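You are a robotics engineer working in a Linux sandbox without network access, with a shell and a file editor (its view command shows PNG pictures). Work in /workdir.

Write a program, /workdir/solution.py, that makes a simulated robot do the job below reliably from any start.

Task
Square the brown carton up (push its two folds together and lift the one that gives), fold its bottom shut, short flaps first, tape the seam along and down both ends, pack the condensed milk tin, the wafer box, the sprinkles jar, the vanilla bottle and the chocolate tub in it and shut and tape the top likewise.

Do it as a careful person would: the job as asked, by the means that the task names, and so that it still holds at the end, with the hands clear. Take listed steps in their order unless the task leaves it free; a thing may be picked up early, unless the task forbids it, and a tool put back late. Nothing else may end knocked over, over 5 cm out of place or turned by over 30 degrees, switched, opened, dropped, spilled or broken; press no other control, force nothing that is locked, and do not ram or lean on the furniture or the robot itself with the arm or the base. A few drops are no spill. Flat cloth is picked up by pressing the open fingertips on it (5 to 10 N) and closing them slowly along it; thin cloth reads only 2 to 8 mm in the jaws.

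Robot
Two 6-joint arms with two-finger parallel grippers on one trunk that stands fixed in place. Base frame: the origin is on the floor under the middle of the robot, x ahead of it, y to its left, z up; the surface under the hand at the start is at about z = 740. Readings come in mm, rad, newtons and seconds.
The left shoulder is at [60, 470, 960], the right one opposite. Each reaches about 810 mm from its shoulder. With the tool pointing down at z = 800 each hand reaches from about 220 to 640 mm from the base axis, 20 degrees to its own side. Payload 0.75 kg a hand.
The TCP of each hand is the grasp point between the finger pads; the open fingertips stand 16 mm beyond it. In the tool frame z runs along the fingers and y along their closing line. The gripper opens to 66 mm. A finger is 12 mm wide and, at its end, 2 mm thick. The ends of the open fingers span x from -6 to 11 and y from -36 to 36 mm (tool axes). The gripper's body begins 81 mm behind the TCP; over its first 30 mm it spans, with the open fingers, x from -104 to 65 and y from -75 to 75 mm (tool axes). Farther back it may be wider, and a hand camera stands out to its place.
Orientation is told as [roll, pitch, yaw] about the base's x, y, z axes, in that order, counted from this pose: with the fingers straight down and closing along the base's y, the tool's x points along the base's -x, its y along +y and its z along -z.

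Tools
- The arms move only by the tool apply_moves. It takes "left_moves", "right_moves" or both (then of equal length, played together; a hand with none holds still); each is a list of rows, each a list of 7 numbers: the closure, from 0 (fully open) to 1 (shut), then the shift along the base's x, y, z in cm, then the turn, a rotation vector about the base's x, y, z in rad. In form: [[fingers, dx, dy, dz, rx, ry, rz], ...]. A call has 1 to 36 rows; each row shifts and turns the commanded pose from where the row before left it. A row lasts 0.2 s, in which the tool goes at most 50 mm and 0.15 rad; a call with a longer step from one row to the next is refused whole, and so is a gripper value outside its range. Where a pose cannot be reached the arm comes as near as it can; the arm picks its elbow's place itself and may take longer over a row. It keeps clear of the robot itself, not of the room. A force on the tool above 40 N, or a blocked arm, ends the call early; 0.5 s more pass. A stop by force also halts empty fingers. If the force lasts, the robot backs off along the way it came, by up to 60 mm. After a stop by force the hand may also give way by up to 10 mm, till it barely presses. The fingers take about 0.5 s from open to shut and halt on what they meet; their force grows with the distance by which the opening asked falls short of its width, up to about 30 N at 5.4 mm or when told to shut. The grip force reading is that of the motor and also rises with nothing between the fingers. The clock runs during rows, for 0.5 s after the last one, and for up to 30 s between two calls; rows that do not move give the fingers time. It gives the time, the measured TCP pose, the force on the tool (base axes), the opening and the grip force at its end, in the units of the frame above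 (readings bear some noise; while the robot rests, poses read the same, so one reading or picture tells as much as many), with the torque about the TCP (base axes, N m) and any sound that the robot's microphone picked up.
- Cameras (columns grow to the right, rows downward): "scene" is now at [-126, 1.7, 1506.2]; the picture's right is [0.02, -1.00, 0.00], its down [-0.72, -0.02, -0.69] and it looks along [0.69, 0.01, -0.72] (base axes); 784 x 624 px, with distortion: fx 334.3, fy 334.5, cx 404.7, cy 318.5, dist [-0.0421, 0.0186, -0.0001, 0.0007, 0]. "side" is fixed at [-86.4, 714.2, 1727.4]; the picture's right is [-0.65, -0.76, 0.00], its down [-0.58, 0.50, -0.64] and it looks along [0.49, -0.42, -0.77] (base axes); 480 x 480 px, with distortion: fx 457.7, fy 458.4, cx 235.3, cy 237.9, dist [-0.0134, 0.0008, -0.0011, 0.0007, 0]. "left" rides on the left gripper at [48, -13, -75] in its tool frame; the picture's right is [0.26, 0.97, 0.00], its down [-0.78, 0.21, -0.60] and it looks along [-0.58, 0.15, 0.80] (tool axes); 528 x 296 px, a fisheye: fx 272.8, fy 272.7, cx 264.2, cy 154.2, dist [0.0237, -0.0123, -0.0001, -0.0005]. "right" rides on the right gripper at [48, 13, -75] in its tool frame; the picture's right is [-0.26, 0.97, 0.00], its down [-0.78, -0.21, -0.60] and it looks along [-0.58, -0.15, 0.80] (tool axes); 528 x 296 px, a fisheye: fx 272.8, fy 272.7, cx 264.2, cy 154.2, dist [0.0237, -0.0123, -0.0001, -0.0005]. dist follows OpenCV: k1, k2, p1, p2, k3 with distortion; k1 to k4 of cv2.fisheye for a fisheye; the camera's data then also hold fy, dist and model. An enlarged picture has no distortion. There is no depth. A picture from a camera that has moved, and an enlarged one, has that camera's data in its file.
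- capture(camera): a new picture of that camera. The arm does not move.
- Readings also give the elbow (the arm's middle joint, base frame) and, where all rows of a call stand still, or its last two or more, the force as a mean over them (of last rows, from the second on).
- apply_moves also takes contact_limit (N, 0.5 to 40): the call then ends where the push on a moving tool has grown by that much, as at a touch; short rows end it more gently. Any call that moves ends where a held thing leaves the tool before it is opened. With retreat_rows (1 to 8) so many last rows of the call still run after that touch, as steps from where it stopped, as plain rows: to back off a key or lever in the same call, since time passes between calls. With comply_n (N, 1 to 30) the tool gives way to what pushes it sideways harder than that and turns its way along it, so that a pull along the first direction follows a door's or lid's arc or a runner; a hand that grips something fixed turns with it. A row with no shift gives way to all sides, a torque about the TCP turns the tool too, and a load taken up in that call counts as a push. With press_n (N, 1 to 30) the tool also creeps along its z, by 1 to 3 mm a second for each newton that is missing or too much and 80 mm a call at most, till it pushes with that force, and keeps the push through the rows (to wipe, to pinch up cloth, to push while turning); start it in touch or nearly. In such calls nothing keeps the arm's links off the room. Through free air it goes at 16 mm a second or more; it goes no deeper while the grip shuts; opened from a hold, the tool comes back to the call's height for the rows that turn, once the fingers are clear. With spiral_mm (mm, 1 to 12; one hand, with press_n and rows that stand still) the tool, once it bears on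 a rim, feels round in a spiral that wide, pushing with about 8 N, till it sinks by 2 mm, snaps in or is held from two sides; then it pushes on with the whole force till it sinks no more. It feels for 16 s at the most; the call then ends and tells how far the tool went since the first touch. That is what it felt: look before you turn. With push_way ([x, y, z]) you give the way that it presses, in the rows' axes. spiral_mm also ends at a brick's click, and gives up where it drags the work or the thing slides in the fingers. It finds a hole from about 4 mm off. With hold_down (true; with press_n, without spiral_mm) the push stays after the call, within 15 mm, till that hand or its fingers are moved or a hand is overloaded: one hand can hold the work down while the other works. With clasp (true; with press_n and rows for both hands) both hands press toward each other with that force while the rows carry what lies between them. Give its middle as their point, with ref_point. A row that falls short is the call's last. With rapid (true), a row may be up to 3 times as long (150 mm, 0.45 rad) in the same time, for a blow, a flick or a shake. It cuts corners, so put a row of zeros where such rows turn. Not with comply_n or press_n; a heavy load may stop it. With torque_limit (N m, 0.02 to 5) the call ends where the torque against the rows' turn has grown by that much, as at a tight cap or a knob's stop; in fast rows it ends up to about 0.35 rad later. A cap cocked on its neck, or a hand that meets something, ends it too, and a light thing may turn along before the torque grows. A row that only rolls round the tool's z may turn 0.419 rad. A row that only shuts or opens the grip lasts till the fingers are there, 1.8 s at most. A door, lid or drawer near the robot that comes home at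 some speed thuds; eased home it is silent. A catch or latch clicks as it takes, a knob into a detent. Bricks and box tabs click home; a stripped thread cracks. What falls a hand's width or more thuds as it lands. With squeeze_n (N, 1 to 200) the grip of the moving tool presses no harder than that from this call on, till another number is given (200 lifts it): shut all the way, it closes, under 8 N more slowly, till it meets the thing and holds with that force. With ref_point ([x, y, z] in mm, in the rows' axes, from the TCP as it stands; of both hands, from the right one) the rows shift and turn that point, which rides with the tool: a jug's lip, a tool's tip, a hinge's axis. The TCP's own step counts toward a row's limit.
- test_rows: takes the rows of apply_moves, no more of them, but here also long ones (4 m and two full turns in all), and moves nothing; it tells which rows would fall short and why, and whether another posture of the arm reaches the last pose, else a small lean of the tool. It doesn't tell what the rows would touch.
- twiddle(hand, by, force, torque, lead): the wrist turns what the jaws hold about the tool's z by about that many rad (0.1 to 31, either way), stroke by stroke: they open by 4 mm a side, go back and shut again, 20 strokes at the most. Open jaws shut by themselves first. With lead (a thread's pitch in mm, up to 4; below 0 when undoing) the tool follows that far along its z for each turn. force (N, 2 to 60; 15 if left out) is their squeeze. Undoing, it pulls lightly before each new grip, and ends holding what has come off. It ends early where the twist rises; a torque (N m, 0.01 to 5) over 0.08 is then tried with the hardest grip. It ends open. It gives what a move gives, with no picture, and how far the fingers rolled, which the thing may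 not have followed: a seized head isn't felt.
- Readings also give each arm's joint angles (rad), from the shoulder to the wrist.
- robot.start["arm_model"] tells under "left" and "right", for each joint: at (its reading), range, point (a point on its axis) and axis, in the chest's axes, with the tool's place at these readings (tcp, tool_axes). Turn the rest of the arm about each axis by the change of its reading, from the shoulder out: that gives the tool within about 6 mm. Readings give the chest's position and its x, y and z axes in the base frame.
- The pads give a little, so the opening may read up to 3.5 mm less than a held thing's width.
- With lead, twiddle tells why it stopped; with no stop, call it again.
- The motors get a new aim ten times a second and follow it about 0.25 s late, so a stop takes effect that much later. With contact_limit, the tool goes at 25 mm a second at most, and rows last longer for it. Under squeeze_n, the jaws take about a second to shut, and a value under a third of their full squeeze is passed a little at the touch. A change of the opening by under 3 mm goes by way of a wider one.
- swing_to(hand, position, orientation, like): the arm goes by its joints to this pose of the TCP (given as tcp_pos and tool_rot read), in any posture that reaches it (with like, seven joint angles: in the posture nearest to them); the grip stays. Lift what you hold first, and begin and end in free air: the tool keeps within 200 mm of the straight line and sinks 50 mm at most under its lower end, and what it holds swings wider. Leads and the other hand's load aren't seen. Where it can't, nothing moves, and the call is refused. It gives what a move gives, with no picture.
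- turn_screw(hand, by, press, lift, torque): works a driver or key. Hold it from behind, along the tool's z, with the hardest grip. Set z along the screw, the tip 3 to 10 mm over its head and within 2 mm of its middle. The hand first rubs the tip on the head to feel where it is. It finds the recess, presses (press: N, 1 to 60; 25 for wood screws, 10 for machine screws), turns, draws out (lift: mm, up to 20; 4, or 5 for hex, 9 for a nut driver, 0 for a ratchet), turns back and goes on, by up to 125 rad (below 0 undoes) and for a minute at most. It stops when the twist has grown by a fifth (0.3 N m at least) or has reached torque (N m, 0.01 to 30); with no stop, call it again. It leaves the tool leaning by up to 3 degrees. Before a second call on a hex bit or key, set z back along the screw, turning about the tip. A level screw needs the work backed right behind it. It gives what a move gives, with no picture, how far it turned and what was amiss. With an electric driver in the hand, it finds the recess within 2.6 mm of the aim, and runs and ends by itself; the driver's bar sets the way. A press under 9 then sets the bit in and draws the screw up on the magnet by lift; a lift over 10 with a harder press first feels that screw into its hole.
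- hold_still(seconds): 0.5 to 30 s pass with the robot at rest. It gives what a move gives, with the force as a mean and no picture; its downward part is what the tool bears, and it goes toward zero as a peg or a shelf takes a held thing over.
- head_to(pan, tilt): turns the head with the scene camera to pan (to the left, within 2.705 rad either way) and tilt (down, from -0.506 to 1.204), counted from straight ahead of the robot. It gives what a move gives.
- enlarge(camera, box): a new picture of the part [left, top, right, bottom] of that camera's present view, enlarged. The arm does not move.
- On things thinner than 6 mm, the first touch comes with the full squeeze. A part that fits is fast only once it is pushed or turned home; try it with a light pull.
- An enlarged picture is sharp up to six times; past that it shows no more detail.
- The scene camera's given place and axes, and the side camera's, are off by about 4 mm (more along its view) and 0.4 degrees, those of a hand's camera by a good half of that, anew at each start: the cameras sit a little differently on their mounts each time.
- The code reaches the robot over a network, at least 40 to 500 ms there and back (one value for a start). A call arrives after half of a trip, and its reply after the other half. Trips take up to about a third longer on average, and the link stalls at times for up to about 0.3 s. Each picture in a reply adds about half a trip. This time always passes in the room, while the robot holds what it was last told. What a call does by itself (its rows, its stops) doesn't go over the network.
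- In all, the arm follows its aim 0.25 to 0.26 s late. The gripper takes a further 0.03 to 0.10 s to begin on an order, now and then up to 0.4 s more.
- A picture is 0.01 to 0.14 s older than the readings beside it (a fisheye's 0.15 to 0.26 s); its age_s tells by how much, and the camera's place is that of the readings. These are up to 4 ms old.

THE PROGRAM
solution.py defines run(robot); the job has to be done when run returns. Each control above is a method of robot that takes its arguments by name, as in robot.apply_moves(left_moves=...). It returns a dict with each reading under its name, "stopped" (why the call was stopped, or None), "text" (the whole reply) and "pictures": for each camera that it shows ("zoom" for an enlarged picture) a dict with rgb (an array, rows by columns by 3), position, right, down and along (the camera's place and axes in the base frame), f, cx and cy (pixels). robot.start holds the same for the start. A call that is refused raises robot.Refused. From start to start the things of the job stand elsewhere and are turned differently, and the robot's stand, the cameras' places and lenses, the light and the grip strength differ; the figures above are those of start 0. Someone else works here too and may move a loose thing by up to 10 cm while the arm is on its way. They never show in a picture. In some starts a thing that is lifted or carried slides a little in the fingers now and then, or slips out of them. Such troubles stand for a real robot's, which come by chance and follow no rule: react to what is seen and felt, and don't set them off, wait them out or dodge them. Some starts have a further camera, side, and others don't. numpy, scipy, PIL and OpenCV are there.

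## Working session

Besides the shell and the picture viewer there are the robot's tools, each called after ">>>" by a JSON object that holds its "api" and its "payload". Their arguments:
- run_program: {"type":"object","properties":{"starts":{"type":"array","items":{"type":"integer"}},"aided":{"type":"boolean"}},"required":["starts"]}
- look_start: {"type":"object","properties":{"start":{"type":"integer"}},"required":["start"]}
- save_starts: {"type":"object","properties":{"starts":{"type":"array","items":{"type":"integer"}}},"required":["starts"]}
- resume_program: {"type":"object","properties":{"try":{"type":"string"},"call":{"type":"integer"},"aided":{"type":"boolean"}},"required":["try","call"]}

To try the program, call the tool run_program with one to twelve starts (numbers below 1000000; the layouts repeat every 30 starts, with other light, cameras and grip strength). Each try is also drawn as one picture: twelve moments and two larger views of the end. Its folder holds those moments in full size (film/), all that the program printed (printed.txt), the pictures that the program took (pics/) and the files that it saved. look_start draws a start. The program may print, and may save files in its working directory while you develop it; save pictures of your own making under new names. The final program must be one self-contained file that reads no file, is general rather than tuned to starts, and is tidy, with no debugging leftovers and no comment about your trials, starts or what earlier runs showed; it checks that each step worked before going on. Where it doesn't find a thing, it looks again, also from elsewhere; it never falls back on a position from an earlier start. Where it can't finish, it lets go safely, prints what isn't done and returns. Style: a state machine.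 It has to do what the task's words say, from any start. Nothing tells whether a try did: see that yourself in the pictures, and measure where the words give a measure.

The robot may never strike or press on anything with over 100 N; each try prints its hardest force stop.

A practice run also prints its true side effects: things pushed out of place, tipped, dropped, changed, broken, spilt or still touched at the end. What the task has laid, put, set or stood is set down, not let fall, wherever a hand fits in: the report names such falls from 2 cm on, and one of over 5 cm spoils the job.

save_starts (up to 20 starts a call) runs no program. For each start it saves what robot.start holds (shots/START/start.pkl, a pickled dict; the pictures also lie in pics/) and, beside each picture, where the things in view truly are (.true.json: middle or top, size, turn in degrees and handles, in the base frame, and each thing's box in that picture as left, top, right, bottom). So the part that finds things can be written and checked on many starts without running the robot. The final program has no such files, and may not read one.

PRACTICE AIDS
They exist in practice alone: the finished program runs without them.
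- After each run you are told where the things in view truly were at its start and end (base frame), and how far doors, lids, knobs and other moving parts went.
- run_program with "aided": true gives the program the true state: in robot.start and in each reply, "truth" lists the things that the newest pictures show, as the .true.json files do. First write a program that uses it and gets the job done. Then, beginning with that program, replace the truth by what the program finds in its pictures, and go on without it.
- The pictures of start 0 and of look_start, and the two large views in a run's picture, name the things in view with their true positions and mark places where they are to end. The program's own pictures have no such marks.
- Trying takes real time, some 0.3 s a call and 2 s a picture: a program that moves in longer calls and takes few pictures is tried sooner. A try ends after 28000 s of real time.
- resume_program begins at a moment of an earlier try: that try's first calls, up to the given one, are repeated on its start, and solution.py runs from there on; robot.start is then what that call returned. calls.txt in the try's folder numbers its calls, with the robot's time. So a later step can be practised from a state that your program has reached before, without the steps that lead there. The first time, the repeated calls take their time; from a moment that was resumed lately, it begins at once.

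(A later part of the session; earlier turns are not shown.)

```bash
cd /workdir && wc src/*.py && cat src/p0.py src/p1.py
```

```text
   144    602   4402 src/p0.py
   343   2233  16552 src/p1.py
   132    952   6629 src/p2.py
   147    910   7457 src/p3.py
   364   2848  20687 src/p3b.py
   165   1236   9887 src/p3z.py
   226   1854  12207 src/p4.py
   714   4154  37499 src/p5.py
  2235  14789 115320 total
"""Set up a flat carton, tape its bottom, pack five goods in it and tape its top.

Lengths are in mm and forces in N. Angles are in degrees, except those of the joints, which are in rad.
"""
import contextlib
import copy
import itertools
from collections import namedtuple

import cv2
import numpy as np
from scipy import ndimage
from scipy.optimize import least_squares
from scipy.sparse.csgraph import dijkstra
from scipy.spatial.transform import Rotation

X, Y, Z = np.eye(3)
LEVEL = np.array([1.0, 1.0, 0.0])
TABLE = 740.0
SIDES = ('left', 'right')
OTHER = {'left': 'right', 'right': 'left'}
TOOL_DOWN = np.diag([-1.0, 1.0, -1.0])


class Trouble(Exception):
    """A step cannot be done as planned."""


class Blocked(Trouble):
    """An arm finds no free way, and has not moved."""


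# ---------------------------------------------------------------- geometry

def norm(v):
    return np.linalg.norm(v, axis=-1)


def unit(v):
    v = np.asarray(v, float)
    return v / norm(v)[..., None]


def turn(axis, angle):
    """The rotation about an axis by an angle, or one for each of many angles."""
    x, y, z = unit(axis)
    K = np.array([[0, -z, y], [z, 0, -x], [-y, x, 0]])
    angle = np.radians(angle)[..., None, None]
    return np.eye(3) + np.sin(angle) * K + (1 - np.cos(angle)) * (K @ K)


def heading(angle):
    return turn(Z, angle) @ X


def bearing(v):
    return np.degrees(np.arctan2(v[1], v[0]))


def wrap(angle, period=360):
    return (angle + period / 2) % period - period / 2


def cos(angle):
    return np.cos(np.radians(angle))


def sin(angle):
    return np.sin(np.radians(angle))


def rotvec(R):
    return Rotation.from_matrix(R).as_rotvec()


def rotation(vector):
    return cv2.Rodrigues(np.asarray(vector, float))[0]


def lean(way, angle):
    """The direction that points down, leaning by an angle along a level way."""
    return unit(way * LEVEL) * sin(angle) - Z * cos(angle)


def tool_axes(z, x):
    z = unit(z)
    x = unit(x - z * (x @ z))
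    return np.column_stack([x, np.cross(z, x), z])


def leaning(way, angle, roll=0):
    """Tool axes with the fingers leaning along a way; without roll the hand's camera trails."""
    return tool_axes(lean(way, angle), lean(way, angle - 90)) @ turn(Z, roll)


def blend(a, b, t):
    return a[0] + (b[0] - a[0]) * t, rotation(rotvec(b[1] @ a[1].T) * t) @ a[1]


def count(a, b, shift, angle):
    """Into how many steps the way from pose a to pose b must be cut."""
    return int(max(norm(b[0] - a[0]) / shift, np.degrees(norm(rotvec(b[1] @ a[1].T))) / angle)) + 1


class Solid:
    """A box, rounded about its third axis by a radius."""

    def __init__(self, centre, half, axes=None, radius=0.0):
        self.centre, self.half = np.array(centre, float), np.array(half, float)
        self.axes, self.radius = np.eye(3) if axes is None else axes, radius

    def distance(self, P):
        d = np.abs((P - self.centre) @ self.axes) - self.half
        x, y, z = d[..., 0], d[..., 1], d[..., 2]
        flat = np.hypot(np.maximum(x, 0), np.maximum(y, 0)) + np.minimum(np.maximum(x, y), 0) - self.radius
        return np.hypot(np.maximum(flat, 0), np.maximum(z, 0)) + np.minimum(np.maximum(flat, z), 0)

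    def hides(self, eye, P):
        half = self.half + 0.9 * self.radius * LEVEL - 0.3
        start, rays = (eye - self.centre) @ self.axes, (P - eye) @ self.axes + 1e-9
        one, two = (-half - start) / rays, (half - start) / rays
        enter, leave = np.minimum(one, two).max(-1), np.maximum(one, two).min(-1)
        return (enter < np.minimum(leave, 1)) & (leave > 0)


class Balls:
    """A body made of balls."""

    def __init__(self, centres, radii):
        self.centres, self.radii = centres, radii

    def distance(self, P):
        square = (P * P).sum(-1)[..., None] - 2 * P @ self.centres.T + (self.centres ** 2).sum(-1)
        return (np.sqrt(np.maximum(square, 0)) - self.radii).min(-1)

    def hides(self, eye, P):
        rays, lengths, hidden = unit(P - eye), norm(P - eye), np.zeros(P.shape[:-1], bool)
        for offset, radius in zip(self.centres - eye, self.radii):
            along = rays @ offset
            hidden |= (along > np.sqrt(max(offset @ offset - (radius + 2) ** 2, 0))) & (along < lengths)
        return hidden

    def clearance(self, solids):
        return np.min([(solid.distance(self.centres) - self.radii).min(-1) for solid in solids], axis=0)


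# ---------------------------------------------------------------- the arms

SHOULDER = {'left': np.array([60.0, 470.0, 960.0]), 'right': np.array([60.0, -470.0, 960.0])}
MIRROR = {'left': np.array([-1, 1, 1, -1, 1, -1.0]), 'right': np.ones(6)}
UPPER, FORE, HAND, CRANK = np.hypot(300, 60), 300.0, 200.0, np.arctan2(60, 300)
LOW = np.array([-3.054, -1.815, CRANK + 0.1, -3.054, -1.832, -3.054])
HIGH = np.array([3.054, 1.221, 3.106, 3.054, 2.199, 3.054])

# How each shoulder sits on the trunk, as a shift and a tilt: as the robot takes it, and as the calibration finds it.
NOMINAL = np.zeros(3), np.eye(3)
SEAT = dict.fromkeys(SIDES, NOMINAL)

# How far each joint trails its command: by give (rad per N m) and by friction (rad, and rad per N m).
GIVE = np.array([0.0, 3.0, 1.7, 10.0, 6.0, 14.0]) * 1e-3
DRAG = np.array([3.0, 7.5, 7.0, 4.0, 5.0, 4.5]) * 1e-3
DRAG_BY_LOAD = np.array([0.0, 1.75, 0.7, 0.0, 0.0, 0.0]) * 1e-3

# The hand as balls (x, y, z, radius) in tool axes; a finger's y counts from its pad.
TIP, TIP_EDGE = np.array([4.0, 0.0, 16.0]), np.array([0.0, 0.0, 16.0])
PALM = np.array([[x, y, -88, 21] for x in (-16, 15) for y in (-58, -29, 0, 29, 58)]
                + [[-90, 0, -116, 30], [-52, 0, -112, 20], [0, 0, -135, 38], [0, 0, -190, 35]], float)
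FINGER = np.array([[-11, 15, -48, 14], [16, 15, -48, 14], [-5, 10, -24, 9], [13, 10, -24, 9],
                   [0, 5, -6, 6], [10, 5, -6, 6], [2, 2, 8, 4], [8, 2, 8, 4], [5, 1, 14, 2]], float)
LENS = {'left': np.array([55.0, -14, -84, 14]), 'right': np.array([55.0, 14, -84, 14])}
TRUNK = [Solid([-115, 0, 640], [300, 700, 200])] + [Solid(SHOULDER[s] - 40 * Z, [0, 0, 90], radius=85) for s in SIDES]


def forward(side, q, seat=None):
    """The tool's position and axes, the wrist and the elbow, for one posture or many."""
    q = np.moveaxis(np.degrees(q) * MIRROR[side], -1, 0)
    shift, tilt = seat or SEAT[side]
    R = tilt @ turn(Z, q[0]) @ turn(Y, q[1])
    elbow = SHOULDER[side] + shift + R @ [60, 0, 300]
    R = R @ turn(Y, q[2])
    wrist = elbow + FORE * R[..., 2]
    R = R @ turn(Z, q[3]) @ turn(Y, q[4]) @ turn(Z, q[5])
    return wrist + HAND * R[..., 2], R, wrist, elbow


def margin(q):
    return np.minimum(q - LOW, HIGH - q).min(-1)


def postures(side, p, R):
    """The elbow-up joint angles that put the tool in a pose."""
    shift, seat = SEAT[side]
    w, R = (p - HAND * R[:, 2] - SHOULDER[side] - shift) @ seat, seat.T @ R
    if norm(w) > UPPER + FORE - 1:
        return []
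    bend = np.arccos((w @ w - UPPER ** 2 - FORE ** 2) / (2 * UPPER * FORE))
    tilt = np.arctan2(np.hypot(w[0], w[1]), w[2]) - np.arctan2(FORE * np.sin(bend), UPPER + FORE * np.cos(bend))
    arm = [np.arctan2(w[1], w[0]), tilt - CRANK, bend + CRANK]
    M = (turn(Z, bearing(w)) @ turn(Y, np.degrees(tilt + bend))).T @ R
    found = [np.array(arm + [np.arctan2(s * M[1, 2], s * M[0, 2]), s * np.arccos(np.clip(M[2, 2], -1, 1)),
                             np.arctan2(s * M[2, 1], -s * M[2, 0])]) * MIRROR[side] for s in (1, -1)]
    return [q for q in found if margin(q) > 0]


def posture(side, p, R, near):
    return min(postures(side, p, R), key=lambda q: np.abs(q - near).sum(), default=None)


def torques(side, q, loads=()):
    """Joint torques (N m) from the arm's weight and from loads (point in tool axes, force)."""
    m = MIRROR[side]
    p, R, wrist, elbow = forward(side, q)
    shoulder, pitch, fore = SHOULDER[side], turn(Z, np.degrees(q[0] * m[0])) @ Y, unit(wrist - elbow)
    axes = np.array([Z, pitch, pitch, fore, turn(fore, np.degrees(q[3] * m[3])) @ pitch, R[:, 2]]) * m[:, None]
    points = np.array([shoulder, shoulder, elbow, wrist, wrist, wrist])
    forces = [(wrist + R @ [-10, 0, 90], -8.8 * Z, 6), ((wrist + elbow) / 2, -8.8 * Z, 3), (0.3 * shoulder + 0.7 * elbow, -7.8 * Z, 2)]
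    tau = np.zeros(6)
    for point, force, n in forces + [(p + R @ point, force, 6) for point, force in loads]:
        tau[:n] += (np.cross(point - points[:n], force) * axes[:n]).sum(1) / 1000
    return tau


def hand_balls(side, opening):
    fingers = FINGER + [0, opening / 2, 0, 0]
    return np.vstack([PALM, LENS[side], fingers, fingers * [1, -1, 1, 1]])


def body(side, q, opening=66.0, held=()):
    """The hand, what it holds and the forearm as balls, for one posture or many."""
    p, R, wrist, elbow = forward(side, q)
    local = np.vstack([hand_balls(side, opening), *held])
    hand = p[..., None, :] + local[:, :3] @ np.swapaxes(R, -1, -2)
    fore = wrist[..., None, :] + np.linspace(0.15, 1, 7)[:, None] * (elbow - wrist)[..., None, :]
    return Balls(np.concatenate([hand, fore], -2), np.r_[local[:, 3], [35] * 7])


def trace(side, poses, q):
    """The postures along a stroke that begins in posture q; None if the arm cannot follow it."""
    path = [q]
    for a, b in zip(poses, poses[1:]):
        n = count(a, b, 40, 14)
        for k in range(1, n + 1):
            q = posture(side, *blend(a, b, k / n), path[-1])
            if q is None or np.abs(q - path[-1]).max() > 1.0:
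                return None
            path.append(q)


def ease(side, poses, solids=(), opening=66.0, held=()):
    """The room in mm (a radian of joint travel counts as 100) that the best postures leave along a stroke, and those postures."""
    best = -np.inf, None
    for q in postures(side, *poses[0][:2]):
        path = trace(side, poses, q)
        if path is not None:
            room = min(100 * margin(path).min(), 100 * (np.abs(path[:, 4]).min() - 0.12),
                       body(side, path, opening, held).clearance(TRUNK + list(solids)).min())
            if room > best[0]:
                best = room, path
            if room > 10:
                break
    return best


def easiest(side, strokes):
    """The first of some strokes that leaves an arm room enough, or else the one that leaves the most."""
    return max(strokes, key=lambda stroke: min(ease(side, stroke)[0], 10))


def glide(a, b, n):
    """n postures from a to b. The forearm and the hand roll only while the wrist is bent."""
    path = np.linspace(a, b, n)
    pace = np.clip((np.abs(path[1:, 4] + path[:-1, 4]) / 2 - 0.15) / 0.35, 0.01, 1)
    path[1:, 3::2] = a[3::2] + np.outer(np.cumsum(pace) / pace.sum(), (b - a)[3::2])
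    return path


def placed(point, R, spot=TIP):
    """The tool pose that brings a spot of the hand to a point."""
    return point - R @ spot, R


class Arm:
    """One arm: its calibration, what it bears, its goal and the command that leads there."""

    def __init__(self, side):
        self.side, SEAT[side] = side, NOMINAL
        self.offset = np.zeros(6)
        self.way = np.zeros(6)
        self.loads, self.held = [], []
        self.grip = 0.0
        self.q = self.command = None

    def calibrate(self, offset, seat):
        self.q, self.offset, SEAT[self.side] = self.q + offset - self.offset, offset, seat

    def steer(self, q):
        """The pose to command so that the soft joints come to stand at the true angles q."""
        self.way = np.clip(self.way + (q - self.q) / 0.004, -1, 1)
        tau = torques(self.side, q, self.loads)
        lag = GIVE * tau - self.way * (DRAG + DRAG_BY_LOAD * np.abs(tau))
        self.q = q
        return forward(self.side, q - self.offset - lag, NOMINAL)[:2]

    def row(self, p, R, grip):
        """The row that takes the command to this pose."""
        shift, spin = np.round((p - self.command[0]) / 10, 2), np.round(rotvec(R @ self.command[1].T), 3)
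        self.command, self.grip = (self.command[0] + 10 * shift, rotation(spin) @ self.command[1]), grip
        return [float(grip), *shift.tolist(), *spin.tolist()]

    def press(self, force):
        """From the next move on, bear down with the fingertips."""
        self.loads = [(TIP, force * Z)] if force else []


class Arms:
    """Both arms, moved through true tool poses."""

    def __init__(self, robot):
        self.robot = robot
        self.last = robot.start
        self.heard = ''
        self.arm = {side: Arm(side) for side in SIDES}
        for side in SIDES:
            self.adopt(side)

    def __getitem__(self, side):
        return self.arm[side]

    def joints(self, side):
        return np.delete(self.last[side + '_joint angles'], 2) + self[side].offset

    def pose(self, side):
        return forward(side, self.joints(side))[:2]

    def goal(self, side):
        return forward(side, self[side].q)[:2]

    def opening(self, side):
        return self.last[side + '_opening']

    def body(self, side):
        return body(side, self.joints(side), self.opening(side), self[side].held)

    def adopt(self, side):
        """Take the measured pose for the commanded one."""
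        R = Rotation.from_euler('xyz', self.last[side + '_tool_rot']).as_matrix() @ TOOL_DOWN
        self[side].command, self[side].q = (np.array(self.last[side + '_tcp_pos'], float), R), self.joints(side)

    def swing(self, side, q):
        """Go to a posture by an absolute command, which the relative rows then count from; tells whether the robot did."""
        arm, before = self[side], self[side].q
        p, R = arm.steer(q)
        rpy = Rotation.from_matrix(R @ TOOL_DOWN).as_euler('xyz')
        try:
            self.last = self.robot.swing_to(hand=side, position=p.tolist(), orientation=rpy.tolist(),
                                            like=np.insert(q - arm.offset, 2, 0).tolist())
        except self.robot.Refused:
            print('   refused', side)  #D
            arm.q = before
            return False
        arm.command = p, R
        if self.last['stopped']:
            raise Trouble(self.last['stopped'])
        return True

    def settle(self):
        """Give both arms a known command that keeps them where they are."""
        for side in SIDES:
            self.adopt(side)
            with contextlib.suppress(Trouble):
                self.swing(side, np.clip(self[side].q, LOW + 0.05, HIGH - 0.05))

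    def play(self, frames, rest=0, **options):
        """Run through frames, each a dict of (posture, closure) by side."""
        sides = list(frames[0])
        steps = [{s: (*self[s].command, self[s].grip) for s in sides}]
        for frame in frames:
            old, new = steps[-1], {s: (*self[s].steer(q), grip) for s, (q, grip) in frame.items()}
            n = max(count(old[s], new[s], 49, 8.4) for s in sides)
            steps += [{s: (*blend(old[s], new[s], (k + 1) / n), new[s][2]) for s in sides} for k in range(n)]
        steps += [steps[-1]] * rest
        for first in range(1, len(steps), 36):
            rows = {s + '_moves': [self[s].row(*step[s]) for step in steps[first:first + 36]] for s in sides}
            self.last = self.robot.apply_moves(**rows, **options)
            lines = self.last['text'].split('\n')
            self.heard += ' '.join(line for line in lines if 'heard' in line)
            why = self.last['stopped'] or next((line for line in lines if 'out of reach' in line), None)
            if why:
                print('   why', why[60:330])  #D
                raise Trouble(why)
        for s in sides:
            if np.abs(self.joints(s) - self[s].q).max() > 1:
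                self[s].q = self.joints(s)

    def move(self, left=None, right=None, speed=150.0, spin=35.0, rest=0, **options):
        """Go straight through way points (position, axes[, closure]) of one hand or, in step, of both. None keeps a part as it is."""
        paths = {s: w if isinstance(w, list) else [w] for s, w in zip(SIDES, (left, right)) if w is not None}
        frames = [{s: (self[s].q, self[s].grip) for s in paths}]
        for i in range(max(map(len, paths.values()))):
            legs = {}
            for s, path in paths.items():
                a, w = forward(s, frames[-1][s][0]), path[min(i, len(path) - 1)]
                b = a[0] if w[0] is None else np.asarray(w[0], float), a[1] if w[1] is None else w[1]
                legs[s] = a, b, w[2] if len(w) > 2 else frames[-1][s][1]
            n = max(count(a, b, 0.2 * speed, 0.2 * spin) for a, b, _ in legs.values())
            for k in range(1, n + 1):
                frames.append({s: (posture(s, *blend(a, b, k / n), frames[-1][s][0]), grip) for s, (a, b, grip) in legs.items()})
                for s in paths:
                    if frames[-1][s][0] is None or np.abs(frames[-1][s][0] - frames[-2][s][0]).max() > 2:
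                        raise Trouble(f'the {s} hand cannot reach {np.round(legs[s][1][0])}')
        self.play(frames[1:], rest, **options)

    def shift(self, left=None, right=None, **options):
        self.move(**{s: (self.goal(s)[0] + by, None) for s, by in zip(SIDES, (left, right)) if by is not None}, **options)

    def route(self, side, start, goal, solids, safe=22.0):
        """Postures between which the arm can go straight in joint space without touching anything."""
        held = self[side].held
        nodes = [start, goal]
        for q in (start, goal):
            p, R = forward(side, q)[:2]
            inward = unit((SHOULDER[side] - p) * LEVEL)
            aside = 60 * Z + 45 * heading(np.arange(0, 360, 60))
            for step in (50 * Z, 130 * Z + 30 * inward, -60 * R[:, 2], 100 * Z - 100 * R[:, 2], 150 * Z + 150 * inward, *aside):
                nodes.append(posture(side, p + step, R, q))
        spread = np.random.default_rng(0).uniform(-1, 1, (80, 6)) * [0.6, 0.5, 0.5, 0.4, 0.5, 0.5] - [0, 0.4, 0, 0, 0, 0]
        nodes += [q for q in np.linspace(start, goal, 80) + spread if margin(q) > 0.06 and abs(q[4]) > 0.4]
        nodes = np.array([q for q in nodes if q is not None])
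        centres = body(side, nodes, 66, held).centres[:, ::4]
        length = norm(centres[:, None] - centres).max(-1) + 40 * norm(nodes[:, None] - nodes) + 30
        opening = max(self.opening(side), 66 * (1 - self[side].grip))

        def room(path):
            balls = body(side, path, opening, held)
            return np.array([balls.clearance([solid]) for solid in solids]), balls.centres[:, ::4]

        def clear(path):
            have, where = room(path)
            allowed = [at_ends[:, k, None] - 2 + 0.1 * np.maximum(norm(where - centres[k]).max(-1) - 30, 0) for k in (0, 1)]
            return (have >= np.minimum(np.minimum(*allowed), safe)).all(0)

        at_ends = room(nodes[:2])[0]
        length[:, ~clear(nodes)] = np.inf
        checked = set()
        for _ in range(400):
            before = dijkstra(length, indices=0, return_predecessors=True)[1]
            if before[1] < 0:
                break
            way = [1]
            while way[0]:
                way.insert(0, before[way[0]])
            for i, j in zip(way, way[1:]):
                if (i, j) not in checked and not clear(glide(nodes[i], nodes[j], int(length[i, j] / 15))).all():
                    length[i, j] = length[j, i] = np.inf
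                    break
                checked.add((i, j))
            else:
                return nodes[way]
        if safe > 3:
            return self.route(side, start, goal, solids, safe / 3)
        raise Blocked(f'the {side} arm finds no free way')

    def travel(self, side, goal, solids, grip=None, speed=260.0):
        """Take one arm to a posture through free air; where the wrist passes through straight, it swings by its joints."""
        arm = self[side]
        way = self.route(side, arm.q, goal, TRUNK + list(solids) + [self.body(OTHER[side])])
        track = []
        for a, b in zip(way, way[1:]):
            n = max(count(forward(side, a), forward(side, b), 0.17 * speed, 7.4), int(np.abs(b - a).max() / 0.2) + 1)
            track += list(glide(a, b, n + 1)[1:])
        grip = arm.grip if grip is None else grip
        frames = [{side: (q, max(grip, arm.grip))} for q in track[:-1]] + [{side: (goal, grip)}]
        while frames:
            bends = np.array([frame[side][0][4] for frame in frames]) * np.sign(arm.q[4])
            if bends.min() >= 0:
                return self.play(frames)
            across = np.argmax(bends < 0)
            before = max(np.flatnonzero(bends[:across] > 0.2) + 1, default=0)
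            after = across + min(np.flatnonzero(np.abs(bends[across:]) > 0.2), default=len(frames) - 1 - across)
            if before:
                self.play(frames[:before])
            if not self.swing(side, frames[after][side][0]):
                self.play(frames[before:after + 1])
                if np.abs(self.joints(side) - frames[after][side][0]).max() > 0.5:
                    raise Trouble(f'the {side} wrist did not turn over')
            frames = frames[after:]
```

```bash
cd /workdir && cat src/p2.py src/p4.py
```

```text
# ---------------------------------------------------------------- the things

LONG, SHORT, WALL, FLAP, BOARD = 200.0, 150.0, 111.0, 75.0, 3.5
FLOOR = TABLE + 2 * BOARD
NEAR, FAR, BACK, FRONT = range(4)


class Carton:
    """The carton. Its axes are a along the long walls, b across them and c toward the end that is being shut.

    The corner is the angle between its walls. A flap's angle counts inward from the plane of its wall."""

    def __init__(self, centre, axes, corner=90.0, flaps=(0, 0, 0, 0), far_flaps=0.0):
        self.centre, self.axes, self.corner = np.array(centre, float), axes, corner
        self.flaps, self.far_flaps = np.array(flaps, float), far_flaps
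        self.a, self.b, self.c = axes.T
        self.yaw = bearing(self.a)
        self.pose = np.r_[self.centre[:2], self.yaw]

    @classmethod
    def lying(cls, x, y, yaw, corner=2.0):
        a = heading(yaw)
        return cls([x, y, TABLE + BOARD + SHORT / 2 * sin(corner)], np.column_stack([a, Z, np.cross(a, Z)]), corner)

    @classmethod
    def standing(cls, x, y, yaw, upright, corner=90.0, flaps=(0, 0, 0, 0)):
        """Upright on its shut bottom, or bottom up on its open top flaps."""
        foot = BOARD / 2 if upright else FLAP + 1
        return cls([x, y, TABLE + foot + WALL / 2], turn(Z, yaw), corner, flaps, 90.0 * upright)

    def moved(self, pose):
        return Carton([*pose[:2], self.centre[2]], turn(Z, pose[2] - self.yaw) @ self.axes, self.corner, self.flaps, self.far_flaps)

    def folded(self, angles):
        return Carton(self.centre, self.axes, self.corner, [angles.get(k, self.flaps[k]) for k in range(4)], self.far_flaps)

    def sheared(self, corner):
        """The carton with another angle between its walls, its back wall staying in place, or the wall that it lies on."""
        shift = SHORT / 2 * (self.a * (cos(self.corner) - cos(corner)) + self.b * (sin(self.corner) - sin(corner)))
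        return Carton(self.centre + shift * (-1 if self.b[2] > 0.5 else 1), self.axes, corner, self.flaps, self.far_flaps)

    def at(self, a, b, c):
        """A point, counted from the middle of the rim."""
        return self.centre + self.axes @ [a, b, c + WALL / 2]

    def wall(self, k):
        """The middle of a wall's board, its outward normal, its direction and its half length."""
        across = self.a * cos(self.corner) + self.b * sin(self.corner)
        sign = 1 if k in (FAR, BACK) else -1
        if k in (NEAR, FAR):
            out = sign * np.cross(across, self.c)
            return self.centre + sign * LONG / 2 * self.a + BOARD / 2 * out, out, across, SHORT / 2
        return self.centre + sign * (SHORT / 2 * across + BOARD / 2 * self.b), sign * self.b, self.a, LONG / 2

    def flap(self, k, angle, radius, off=0.0, along=0.0, end=1):
        """The point of a flap at a radius from its crease, so far outside the middle of its board."""
        middle, out, way, _ = self.wall(k)
        up = end * self.c
        crease = middle + (WALL / 2 - BOARD * (k in (NEAR, FAR))) * up + along * way
        return crease + radius * (cos(angle) * up - sin(angle) * out) + off * (cos(angle) * out + sin(angle) * up)

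    def solids(self):
        """The four walls, the four flaps at the end in hand and the four at the other end; the third axis of each is its normal."""
        walls, flaps = [], {1: [], -1: []}
        for k in range(4):
            middle, out, way, half = self.wall(k)
            height = WALL / 2 - BOARD * (k in (NEAR, FAR))
            walls.append(Solid(middle, [half + 1.5, height, BOARD / 2], np.column_stack([way, self.c, out])))
            for end, angle in ((1, self.flaps[k]), (-1, self.far_flaps)):
                centre = self.flap(k, angle, FLAP / 2, end=end)
                axes = [way] + [self.flap(k, angle, FLAP / 2 + r, 1 - r, end=end) - centre for r in (1, 0)]
                flaps[end].append(Solid(centre, [half - 3, FLAP / 2, BOARD / 2], np.column_stack(axes)))
        return walls + flaps[1] + flaps[-1]


class Gun:
    """The tape gun, told by its roller and its axes: x from the handle to the roller, y toward the roll, z along the roller."""

    ROLL, ROLL_RADIUS, HALF_WIDTH = np.array([-104.5, 60.0, 0.0]), 53.0, 29.0
    HANDLE = np.array([-190.0, 34.0, 0.0])
    WEIGHT_AT = np.array([-125.0, 45.0, 0.0])
    BALLS = np.array([[0, 5, 0, 32], [-50, 20, 0, 36], [-104.5, 60, 0, 58], [-235, 34, 0, 20], [-280, 34, 0, 20]], float)

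    def __init__(self, x, y, yaw):
        self.roller, self.yaw, self.axes = np.array([x, y, TABLE + self.HALF_WIDTH]), yaw, turn(Z, yaw)

    @classmethod
    def by_roll(cls, pose):
        return cls(*(pose - turn(Z, pose[2]) @ cls.ROLL)[:2], pose[2])

    def at(self, point):
        return self.roller + np.asarray(point) @ self.axes.T

    def solids(self):
        return [Solid(self.at(self.ROLL), [0, 0, self.HALF_WIDTH], radius=self.ROLL_RADIUS),
                Solid(self.at([-30, 10, 0]), [42, 22, self.HALF_WIDTH], self.axes),
                Solid(self.at([-215, 34, 0]), [80, 11, 17], self.axes)]

    @staticmethod
    def hold(angle):
        """Tool axes on the handle, in the gun's axes, with the hand leaning over the tail."""
        return turn(Y, -angle) @ TOOL_DOWN @ turn(Z, 180)


# Half sizes of the flat sides, radius, height, width in the jaws, how far below the top it is gripped,
# radius and height of the lid, colour of the top, and the place (a, b, turn) in the carton.
Kind = namedtuple('Kind', 'half radius height width depth lid colour slot')
GOODS = {
    'condensed milk tin': Kind((0, 0), 27.0, 66.0, 54.0, 9.0, (27.0, 3.0), 'silver', (-34, -42, 0)),
    'wafer box': Kind((35, 18), 0.0, 80.0, 36.0, 10.0, (18.0, 0.0), 'blue', (44, -28, 90)),
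    'sprinkles jar': Kind((0, 0), 22.0, 75.0, 44.0, 11.0, (21.0, 12.0), 'pink', (38, 41, 0)),
    'vanilla bottle': Kind((0, 0), 17.0, 82.0, 34.0, 23.0, (10.0, 13.0), 'black', (-75, -1, 0)),
    'chocolate tub': Kind((0, 0), 23.0, 54.0, 46.0, 7.0, (23.5, 7.0), 'yellow', (-34, 26, 0)),
}


class Good:
    """One of the things to pack, told by its centre and its axes."""

    def __init__(self, name, centre, axes):
        self.name, self.kind, self.centre, self.axes = name, GOODS[name], np.array(centre, float), axes
        self.stands = axes[2, 2] > 0.5
        self.yaw = bearing(axes[:, 0] if self.stands else axes[:, 2])

    @classmethod
    def standing(cls, name, x, y, yaw=0.0, floor=TABLE):
        return cls(name, [x, y, floor + GOODS[name].height / 2], turn(Z, yaw))

    def solid(self):
        return Solid(self.centre, [*self.kind.half, self.kind.height / 2], self.axes, self.kind.radius)


# ---------------------------------------------------------------- strokes

ROLLING_YAW = -65


def lying_point(carton, u, v, z):
    """A point over the table, from the middle of a lying carton's lowest wall: u toward its right fold and v toward its top."""
    return (carton.centre + (u - SHORT / 2 * cos(carton.corner)) * carton.a - v * carton.c) * LEVEL + (TABLE + z) * Z


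def squaring_strokes(carton, height):
    """For each hand the phases of opening a flat carton; the right fingertip meets its fold at a height."""
    def left(u, z, tilt=24):
        return placed(lying_point(carton, u, -43, z), tool_axes(lean(carton.a, tilt) - 0.15 * carton.c, -carton.a), TIP_EDGE)

    def right(u, z):
        return placed(lying_point(carton, u, -43, z), tool_axes(lean(-carton.a, 23) - 0.2 * carton.c, carton.a), TIP_EDGE)

    def opened(corner):
        slide, push = np.interp(corner, [40, 85], [0, 60]), np.interp(corner, [10, 28, 50], [14, 5, 1])
        radius, tilt = SHORT - np.interp(corner, [20, 50], [0, 1.5]), np.interp(corner, [40, 90], [24, 45])
        extra = np.interp(corner, [20, 50], [height - 10, 0])
        return (left(slide - LONG / 2 + push - BOARD * sin(corner), 10 * sin(tilt), tilt),
                right(slide + LONG / 2 + radius * cos(corner) - push, BOARD + extra + radius * sin(corner)))

    down = [(left(-111, 70), right(260, 80)), (left(-111, 15), right(260, 20)), (left(-110, 3), right(260, height)), (left(-105, 3), right(254, height))]
    phases = {
        'down': down,
        'push': [(left(-86, 3), right(236, height))] + [opened(corner) for corner in (4, 8, 12)],
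        'lift': [opened(corner) for corner in range(16, 41, 4)],
        'open': [opened(corner) for corner in range(44, 97, 4)],
        'ease': [opened(corner) for corner in range(88, 39, -8)],
        'off': [(left(-85, 70, 30), right(250, 130)), (left(-100, 200, 30), right(275, 200))],
        'lower': [opened(corner) for corner in (32, 24, 16, 8, 2)] + down[::-1],
    }
    return {name: dict(zip(SIDES, map(list, zip(*poses)))) for name, poses in phases.items()}


def joined(phases, *names):
    """For each hand one stroke through some phases, or through all."""
    return {side: sum((phases[name][side] for name in names or phases), []) for side in SIDES}


def standing_stroke(tube, target, swivel):
    """For the right hand the way to pinch an opened carton's upper flap, carry it upright and set it down."""
    def onto(depth, pitch, height):
        R = tool_axes(-tube.c * cos(pitch) - Z * sin(pitch), tube.a) @ turn(Y, -swivel)
        return placed(tube.flap(BACK, 0, FLAP - depth, height, -5), R)

    pinch = [onto(-4, 48, 60), onto(3, 48, 0), onto(27, 36, -6), onto(45, 20, 0)]
    down = [placed(target.flap(BACK, 0, FLAP - 45, along=-5) + height * Z, turn(target.a, tilt) @ leaning(-target.a, swivel))
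            for height, tilt in ((35, 10), (15, 5), (0, 2))]
    if tube.c[2] > 0.5:
        pinch = [placed(tube.flap(BACK, tube.flaps[BACK], FLAP - depth, along=-5), leaning(-tube.a, swivel)) for depth in (-60, -10, 20, 45, 30, 10, 10)]
        return pinch + down[1:]
    (p, R), half = pinch[-1], blend(pinch[-1], down[0], 0.4)
    return pinch + [(p + [20, 0, 130], turn(tube.a, 10) @ R), (half[0] * LEVEL + 1010 * Z, half[1])] + down


def finger(point, R, toward):
    """The pose of the open hand that brings to a point the tip of the finger on one side."""
    return (*placed(point, R, [5, np.sign(R[:, 1] @ toward) * 33, 16]), 0)


def clasping(side, centre, yaw, roll, pitch, push):
    """The pose of a hand that pushes so far into an end wall, rolled about the fingers and pitched down by a share."""
    sign = 1 if side == 'left' else -1
    line = heading(yaw if side == 'left' else ROLLING_YAW)
    R = turn(line, roll) @ tool_axes(sign * line, -sign * Z)
    upper = np.sign(R[2, 1]) if pitch else 0
    point = centre - sign * heading(yaw) * (LONG / 2 + BOARD - push) + 33 * abs(upper) * Z
    return (*placed(point, turn(np.cross(Z, sign * line), pitch * (28 if side == 'left' else 45)) @ R, [5, 33 * upper, 16]), 0)


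def centring_strokes(carton, target):
    """For each hand the way to clasp the end walls, shift the carton over the table and let go."""
    roll = 90 if carton.far_flaps else -90
    start, end = (place.centre + 12.5 * np.sign(roll) * Z for place in (carton, target))
    keys = [(start + 110 * Z, carton.yaw, -30), (start, carton.yaw, -20), (start, carton.yaw, 10),
            (end, target.yaw, 10), (end, target.yaw, -20), (end + 110 * Z, target.yaw, -35)]
    return {side: easiest(side, [[clasping(side, centre, yaw, roll, pitch, push) for centre, yaw, push in keys] for pitch in (1, 1.2, 1.4, 1.6)])
            for side in SIDES}


def flipping_strokes(carton, target):
    """For each hand the ways to clasp the end walls, lift, roll the carton over, set it down and let go."""
    middle, yaw = (carton.centre + target.centre) / 2 * LEVEL + [-15, 50, 950], ROLLING_YAW
    start, end = carton.centre - 12.5 * Z, target.centre + 12.5 * Z
    phases = {
        'down': [(start + 110 * Z, carton.yaw, -90, 1, -30), (start, carton.yaw, -90, 1, -20)],
        'clasp': [(start, carton.yaw, -90, 1, 10)],
        'lift': [(start + 50 * Z, (carton.yaw + yaw) / 2, -90, 0.75, 10), (middle, yaw, -90, 0, 10)],
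        'roll': [(middle, yaw, roll, 0, 10) for roll in range(-60, 91, 30)],
        'lower': [(end + 90 * Z, (target.yaw + yaw) / 2, 90, 0.75, 10), (end + 25 * Z, target.yaw, 90, 1, 10), (end, target.yaw, 90, 1, 10)],
        'loose': [(end, target.yaw, 90, 1, -20)],
        'off': [(end + 90 * Z, target.yaw, 90, 1, -35)],
    }
    return {name: {side: [clasping(side, *key) for key in keys] for side in SIDES} for name, keys in phases.items()}


def taping_pose(carton, hold, a, c, slant):
    """The tool pose that brings the gun's roller to a point in the plane of the seam, the handle slanting ahead of upright."""
    x, (roller, angle) = -Z * cos(slant) + carton.a * sin(slant), hold
    return placed(carton.at(a, -3, c), np.column_stack([x, np.cross(-carton.b, x), -carton.b]) @ Gun.hold(angle), roller)


def tip_on_flap(carton, k, R, angle, radius, off, along=0.0):
    return placed(carton.flap(k, angle, radius, off, along), R)


def flap_axes(carton, k, swivel, tilt, roll):
    return leaning(turn(Z, swivel) @ -carton.wall(k)[1], tilt, roll)


def spreading_strokes(carton, flaps):
    """With shut fingers, from inside the carton, each hand bends a flap outward so far that it stays out of the way."""
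    hands = {NEAR: (0, 35, 0), FAR: (0, 18, 90), BACK: (40, 38, 180), FRONT: (0, 18, 90)}
    keys = [(0, 120, -32), (0, 50, -30)] + [(angle, 52, np.interp(angle, [-70, -15], [-2, -16])) for angle in range(-15, -131, -15)]
    keys += [(-130, 52, -2), (-90, 52, -14), (-60, 70, -40)]
    return {side: [tip_on_flap(carton, k, flap_axes(carton, k, *hands[k]), *key, -60 * (k >= BACK)) for key in keys] for side, k in zip(SIDES, flaps)}


def raising_strokes(carton, flaps):
    """With shut fingers, from under its edge, each hand brings a spread flap up."""
    hands, strokes = {NEAR: (0, 40, 0), FAR: (-20, 35, -90), BACK: (40, 40, 180), FRONT: (-10, 35, 0)}, {}
    for side, k in zip(SIDES, flaps):
        rest = carton.flaps[k]
        keys = [(rest, 125, -50), (rest, 110, 20), (rest, 62, 22)]
        keys += [(angle, 60, np.interp(angle, [-60, 0], [16, 3])) for angle in np.linspace(rest + 15, 20, 7)] + [(0, 62, 35), (0, 120, 45)]
        strokes[side] = [tip_on_flap(carton, k, flap_axes(carton, k, *hands[k]), *key, -60 * (k >= BACK)) for key in keys]
    return strokes


def sliding_strokes(carton, target, solids):
    """The places a flat carton passes on its way to a target, and the stroke of each hand that presses on it and drags it there."""
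    def places(bulge):
        return [Carton.lying(*(carton.centre + t * (target.centre - carton.centre) + bulge * sin(180 * t))[:2],
                             carton.yaw + t * (target.yaw - carton.yaw)) for t in np.linspace(0, 1, 5)]

    def room(way):
        return min(solid.distance(outline(place)).min() for solid in solids for place in way[1:-1])

    way = max((places(np.array([x, y, 0])) for x in (0, -20) for y in (0, 15, 30)), key=lambda way: min(room(way), 8))
    spots = {'left': [(u, v, tilt) for tilt in (15, 22, 30, 38) for u, v in ((-60, 0), (-75, -40), (-75, -95))],
             'right': [(u, v, tilt) for tilt in (10, 20) for u, v in ((95, 0), (95, 40), (130, 0))]}
    strokes = {}
    for side in SIDES:
        for u, v, tilt in spots[side]:
            points = [lying_point(place, u, v, 10 if side == 'left' else 13) for place in way]
            R = leaning(points[0] - SHOULDER[side], tilt)
            R = tool_axes(R[:, 2], -X) if side == 'right' else R
            strokes[side] = [placed(point, R) for point in [points[0] + 100 * Z, points[0] + 18 * Z] + points + [points[-1] + 100 * Z]]
            if ease(side, strokes[side])[0] > 15:
                break
    return way, strokes


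def outline(carton):
    """Points all over a flat carton."""
    return np.array([lying_point(carton, u, v, 6) for u in np.linspace(-100, 250, 15) for v in np.linspace(-130, 130, 11)])


# The TCP and the tool axes in a good's own axes, the turn with which the hand comes onto the good, and its opening.
Grip = namedtuple('Grip', 'point axes skew opening tilt')


def manners(good, most):
    """Tilts of the hand and, for a box, turns against its sides that the closing jaws take out; the plainest first."""
    skews = [(0, 0)] if good.kind.radius else list(itertools.product((0, 13, -13, 26, -26), (0, 10, -10)))
    found = [(tilt, *skew) for tilt in (0, 5, 10, 15, 22, 30, 40, 50, 60, 68) if tilt <= most for skew in skews]
    return sorted(found, key=lambda manner: np.abs(manner) @ [1, 1.2, 2.5])


def grips(good, tilt, swivel, cant):
    ways = range(0, 360, 15) if good.kind.radius else (0, 180)
    for way, roll in itertools.product(ways, (0, 180) if tilt else (0,)):
        axes = leaning(heading(way), tilt, roll)
        point = (good.kind.height / 2 - good.kind.depth) * Z - 3 * axes[:, 0]
        point = point if good.stands else -8 * axes[:, 2] - 3 * axes[:, 0]
        yield Grip(point, axes, turn(Z, swivel) @ turn(X, cant), min(good.kind.width + 22 + abs(swivel) + abs(cant), 66), tilt)


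def grip_pose(good, grip):
    return good.centre + good.axes @ grip.point, good.axes @ grip.axes


def taking_stroke(good, grip):
    p, R = grip_pose(good, grip)
    coming = good.axes @ grip.skew @ grip.axes
    return [(p - 50 * coming[:, 2] + 10 * Z, coming), (p, coming), (p + 20 * Z - 3 * coming[:, 2], coming)]


def setting_stroke(good, grip, height=60):
    p, R = grip_pose(good, grip)
    return [(p + height * Z, R), (p + 15 * Z, R), (p, R)]


def carrying_strokes(start, end):
    """Level ways from above one pose to above another, turning either way round; the lowest first."""
    spin = rotvec(end[1] @ start[1].T)
    for rise, way in itertools.product(range(0, 201, 20), (spin, spin - 2 * np.pi * unit(spin + 1e-9))):
        height = max(start[0][2], end[0][2]) + rise
        yield [((start[0] + t * (end[0] - start[0])) * LEVEL + height * Z, rotation(t * way) @ start[1]) for t in np.linspace(0, 1, 5)]


def held_balls(good, grip):
    """A gripped good as balls in tool axes."""
    kind = good.kind
    radius = kind.radius or kind.half[1]
    centres = np.array([[x * (kind.half[0] - kind.half[1]), 0, z * (kind.height / 2 - radius + 4)] for x in (-1, 1) for z in (-1, 0, 1)])
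    return np.column_stack([(centres - grip.point) @ grip.axes, np.full(len(centres), radius + 2)])


def hand_room(side, pose, solids, opening):
    local = hand_balls(side, opening)
    return Balls(pose[0] + local[:, :3] @ pose[1].T, local[:, 3]).clearance(solids)


def gap(good, solids):
    """The least distance of a good's sides from solids."""
    around = heading(np.arange(7.5, 360, 15))
    rim = around * good.kind.radius + np.clip(1.7 * around, -1, 1) * [*good.kind.half, 0]
    points = good.centre + np.vstack([rim + z * good.kind.height * Z for z in (-0.4, 0, 0.5)]) @ good.axes.T
    return min([solid.distance(points).min() for solid in solids], default=np.inf)
```

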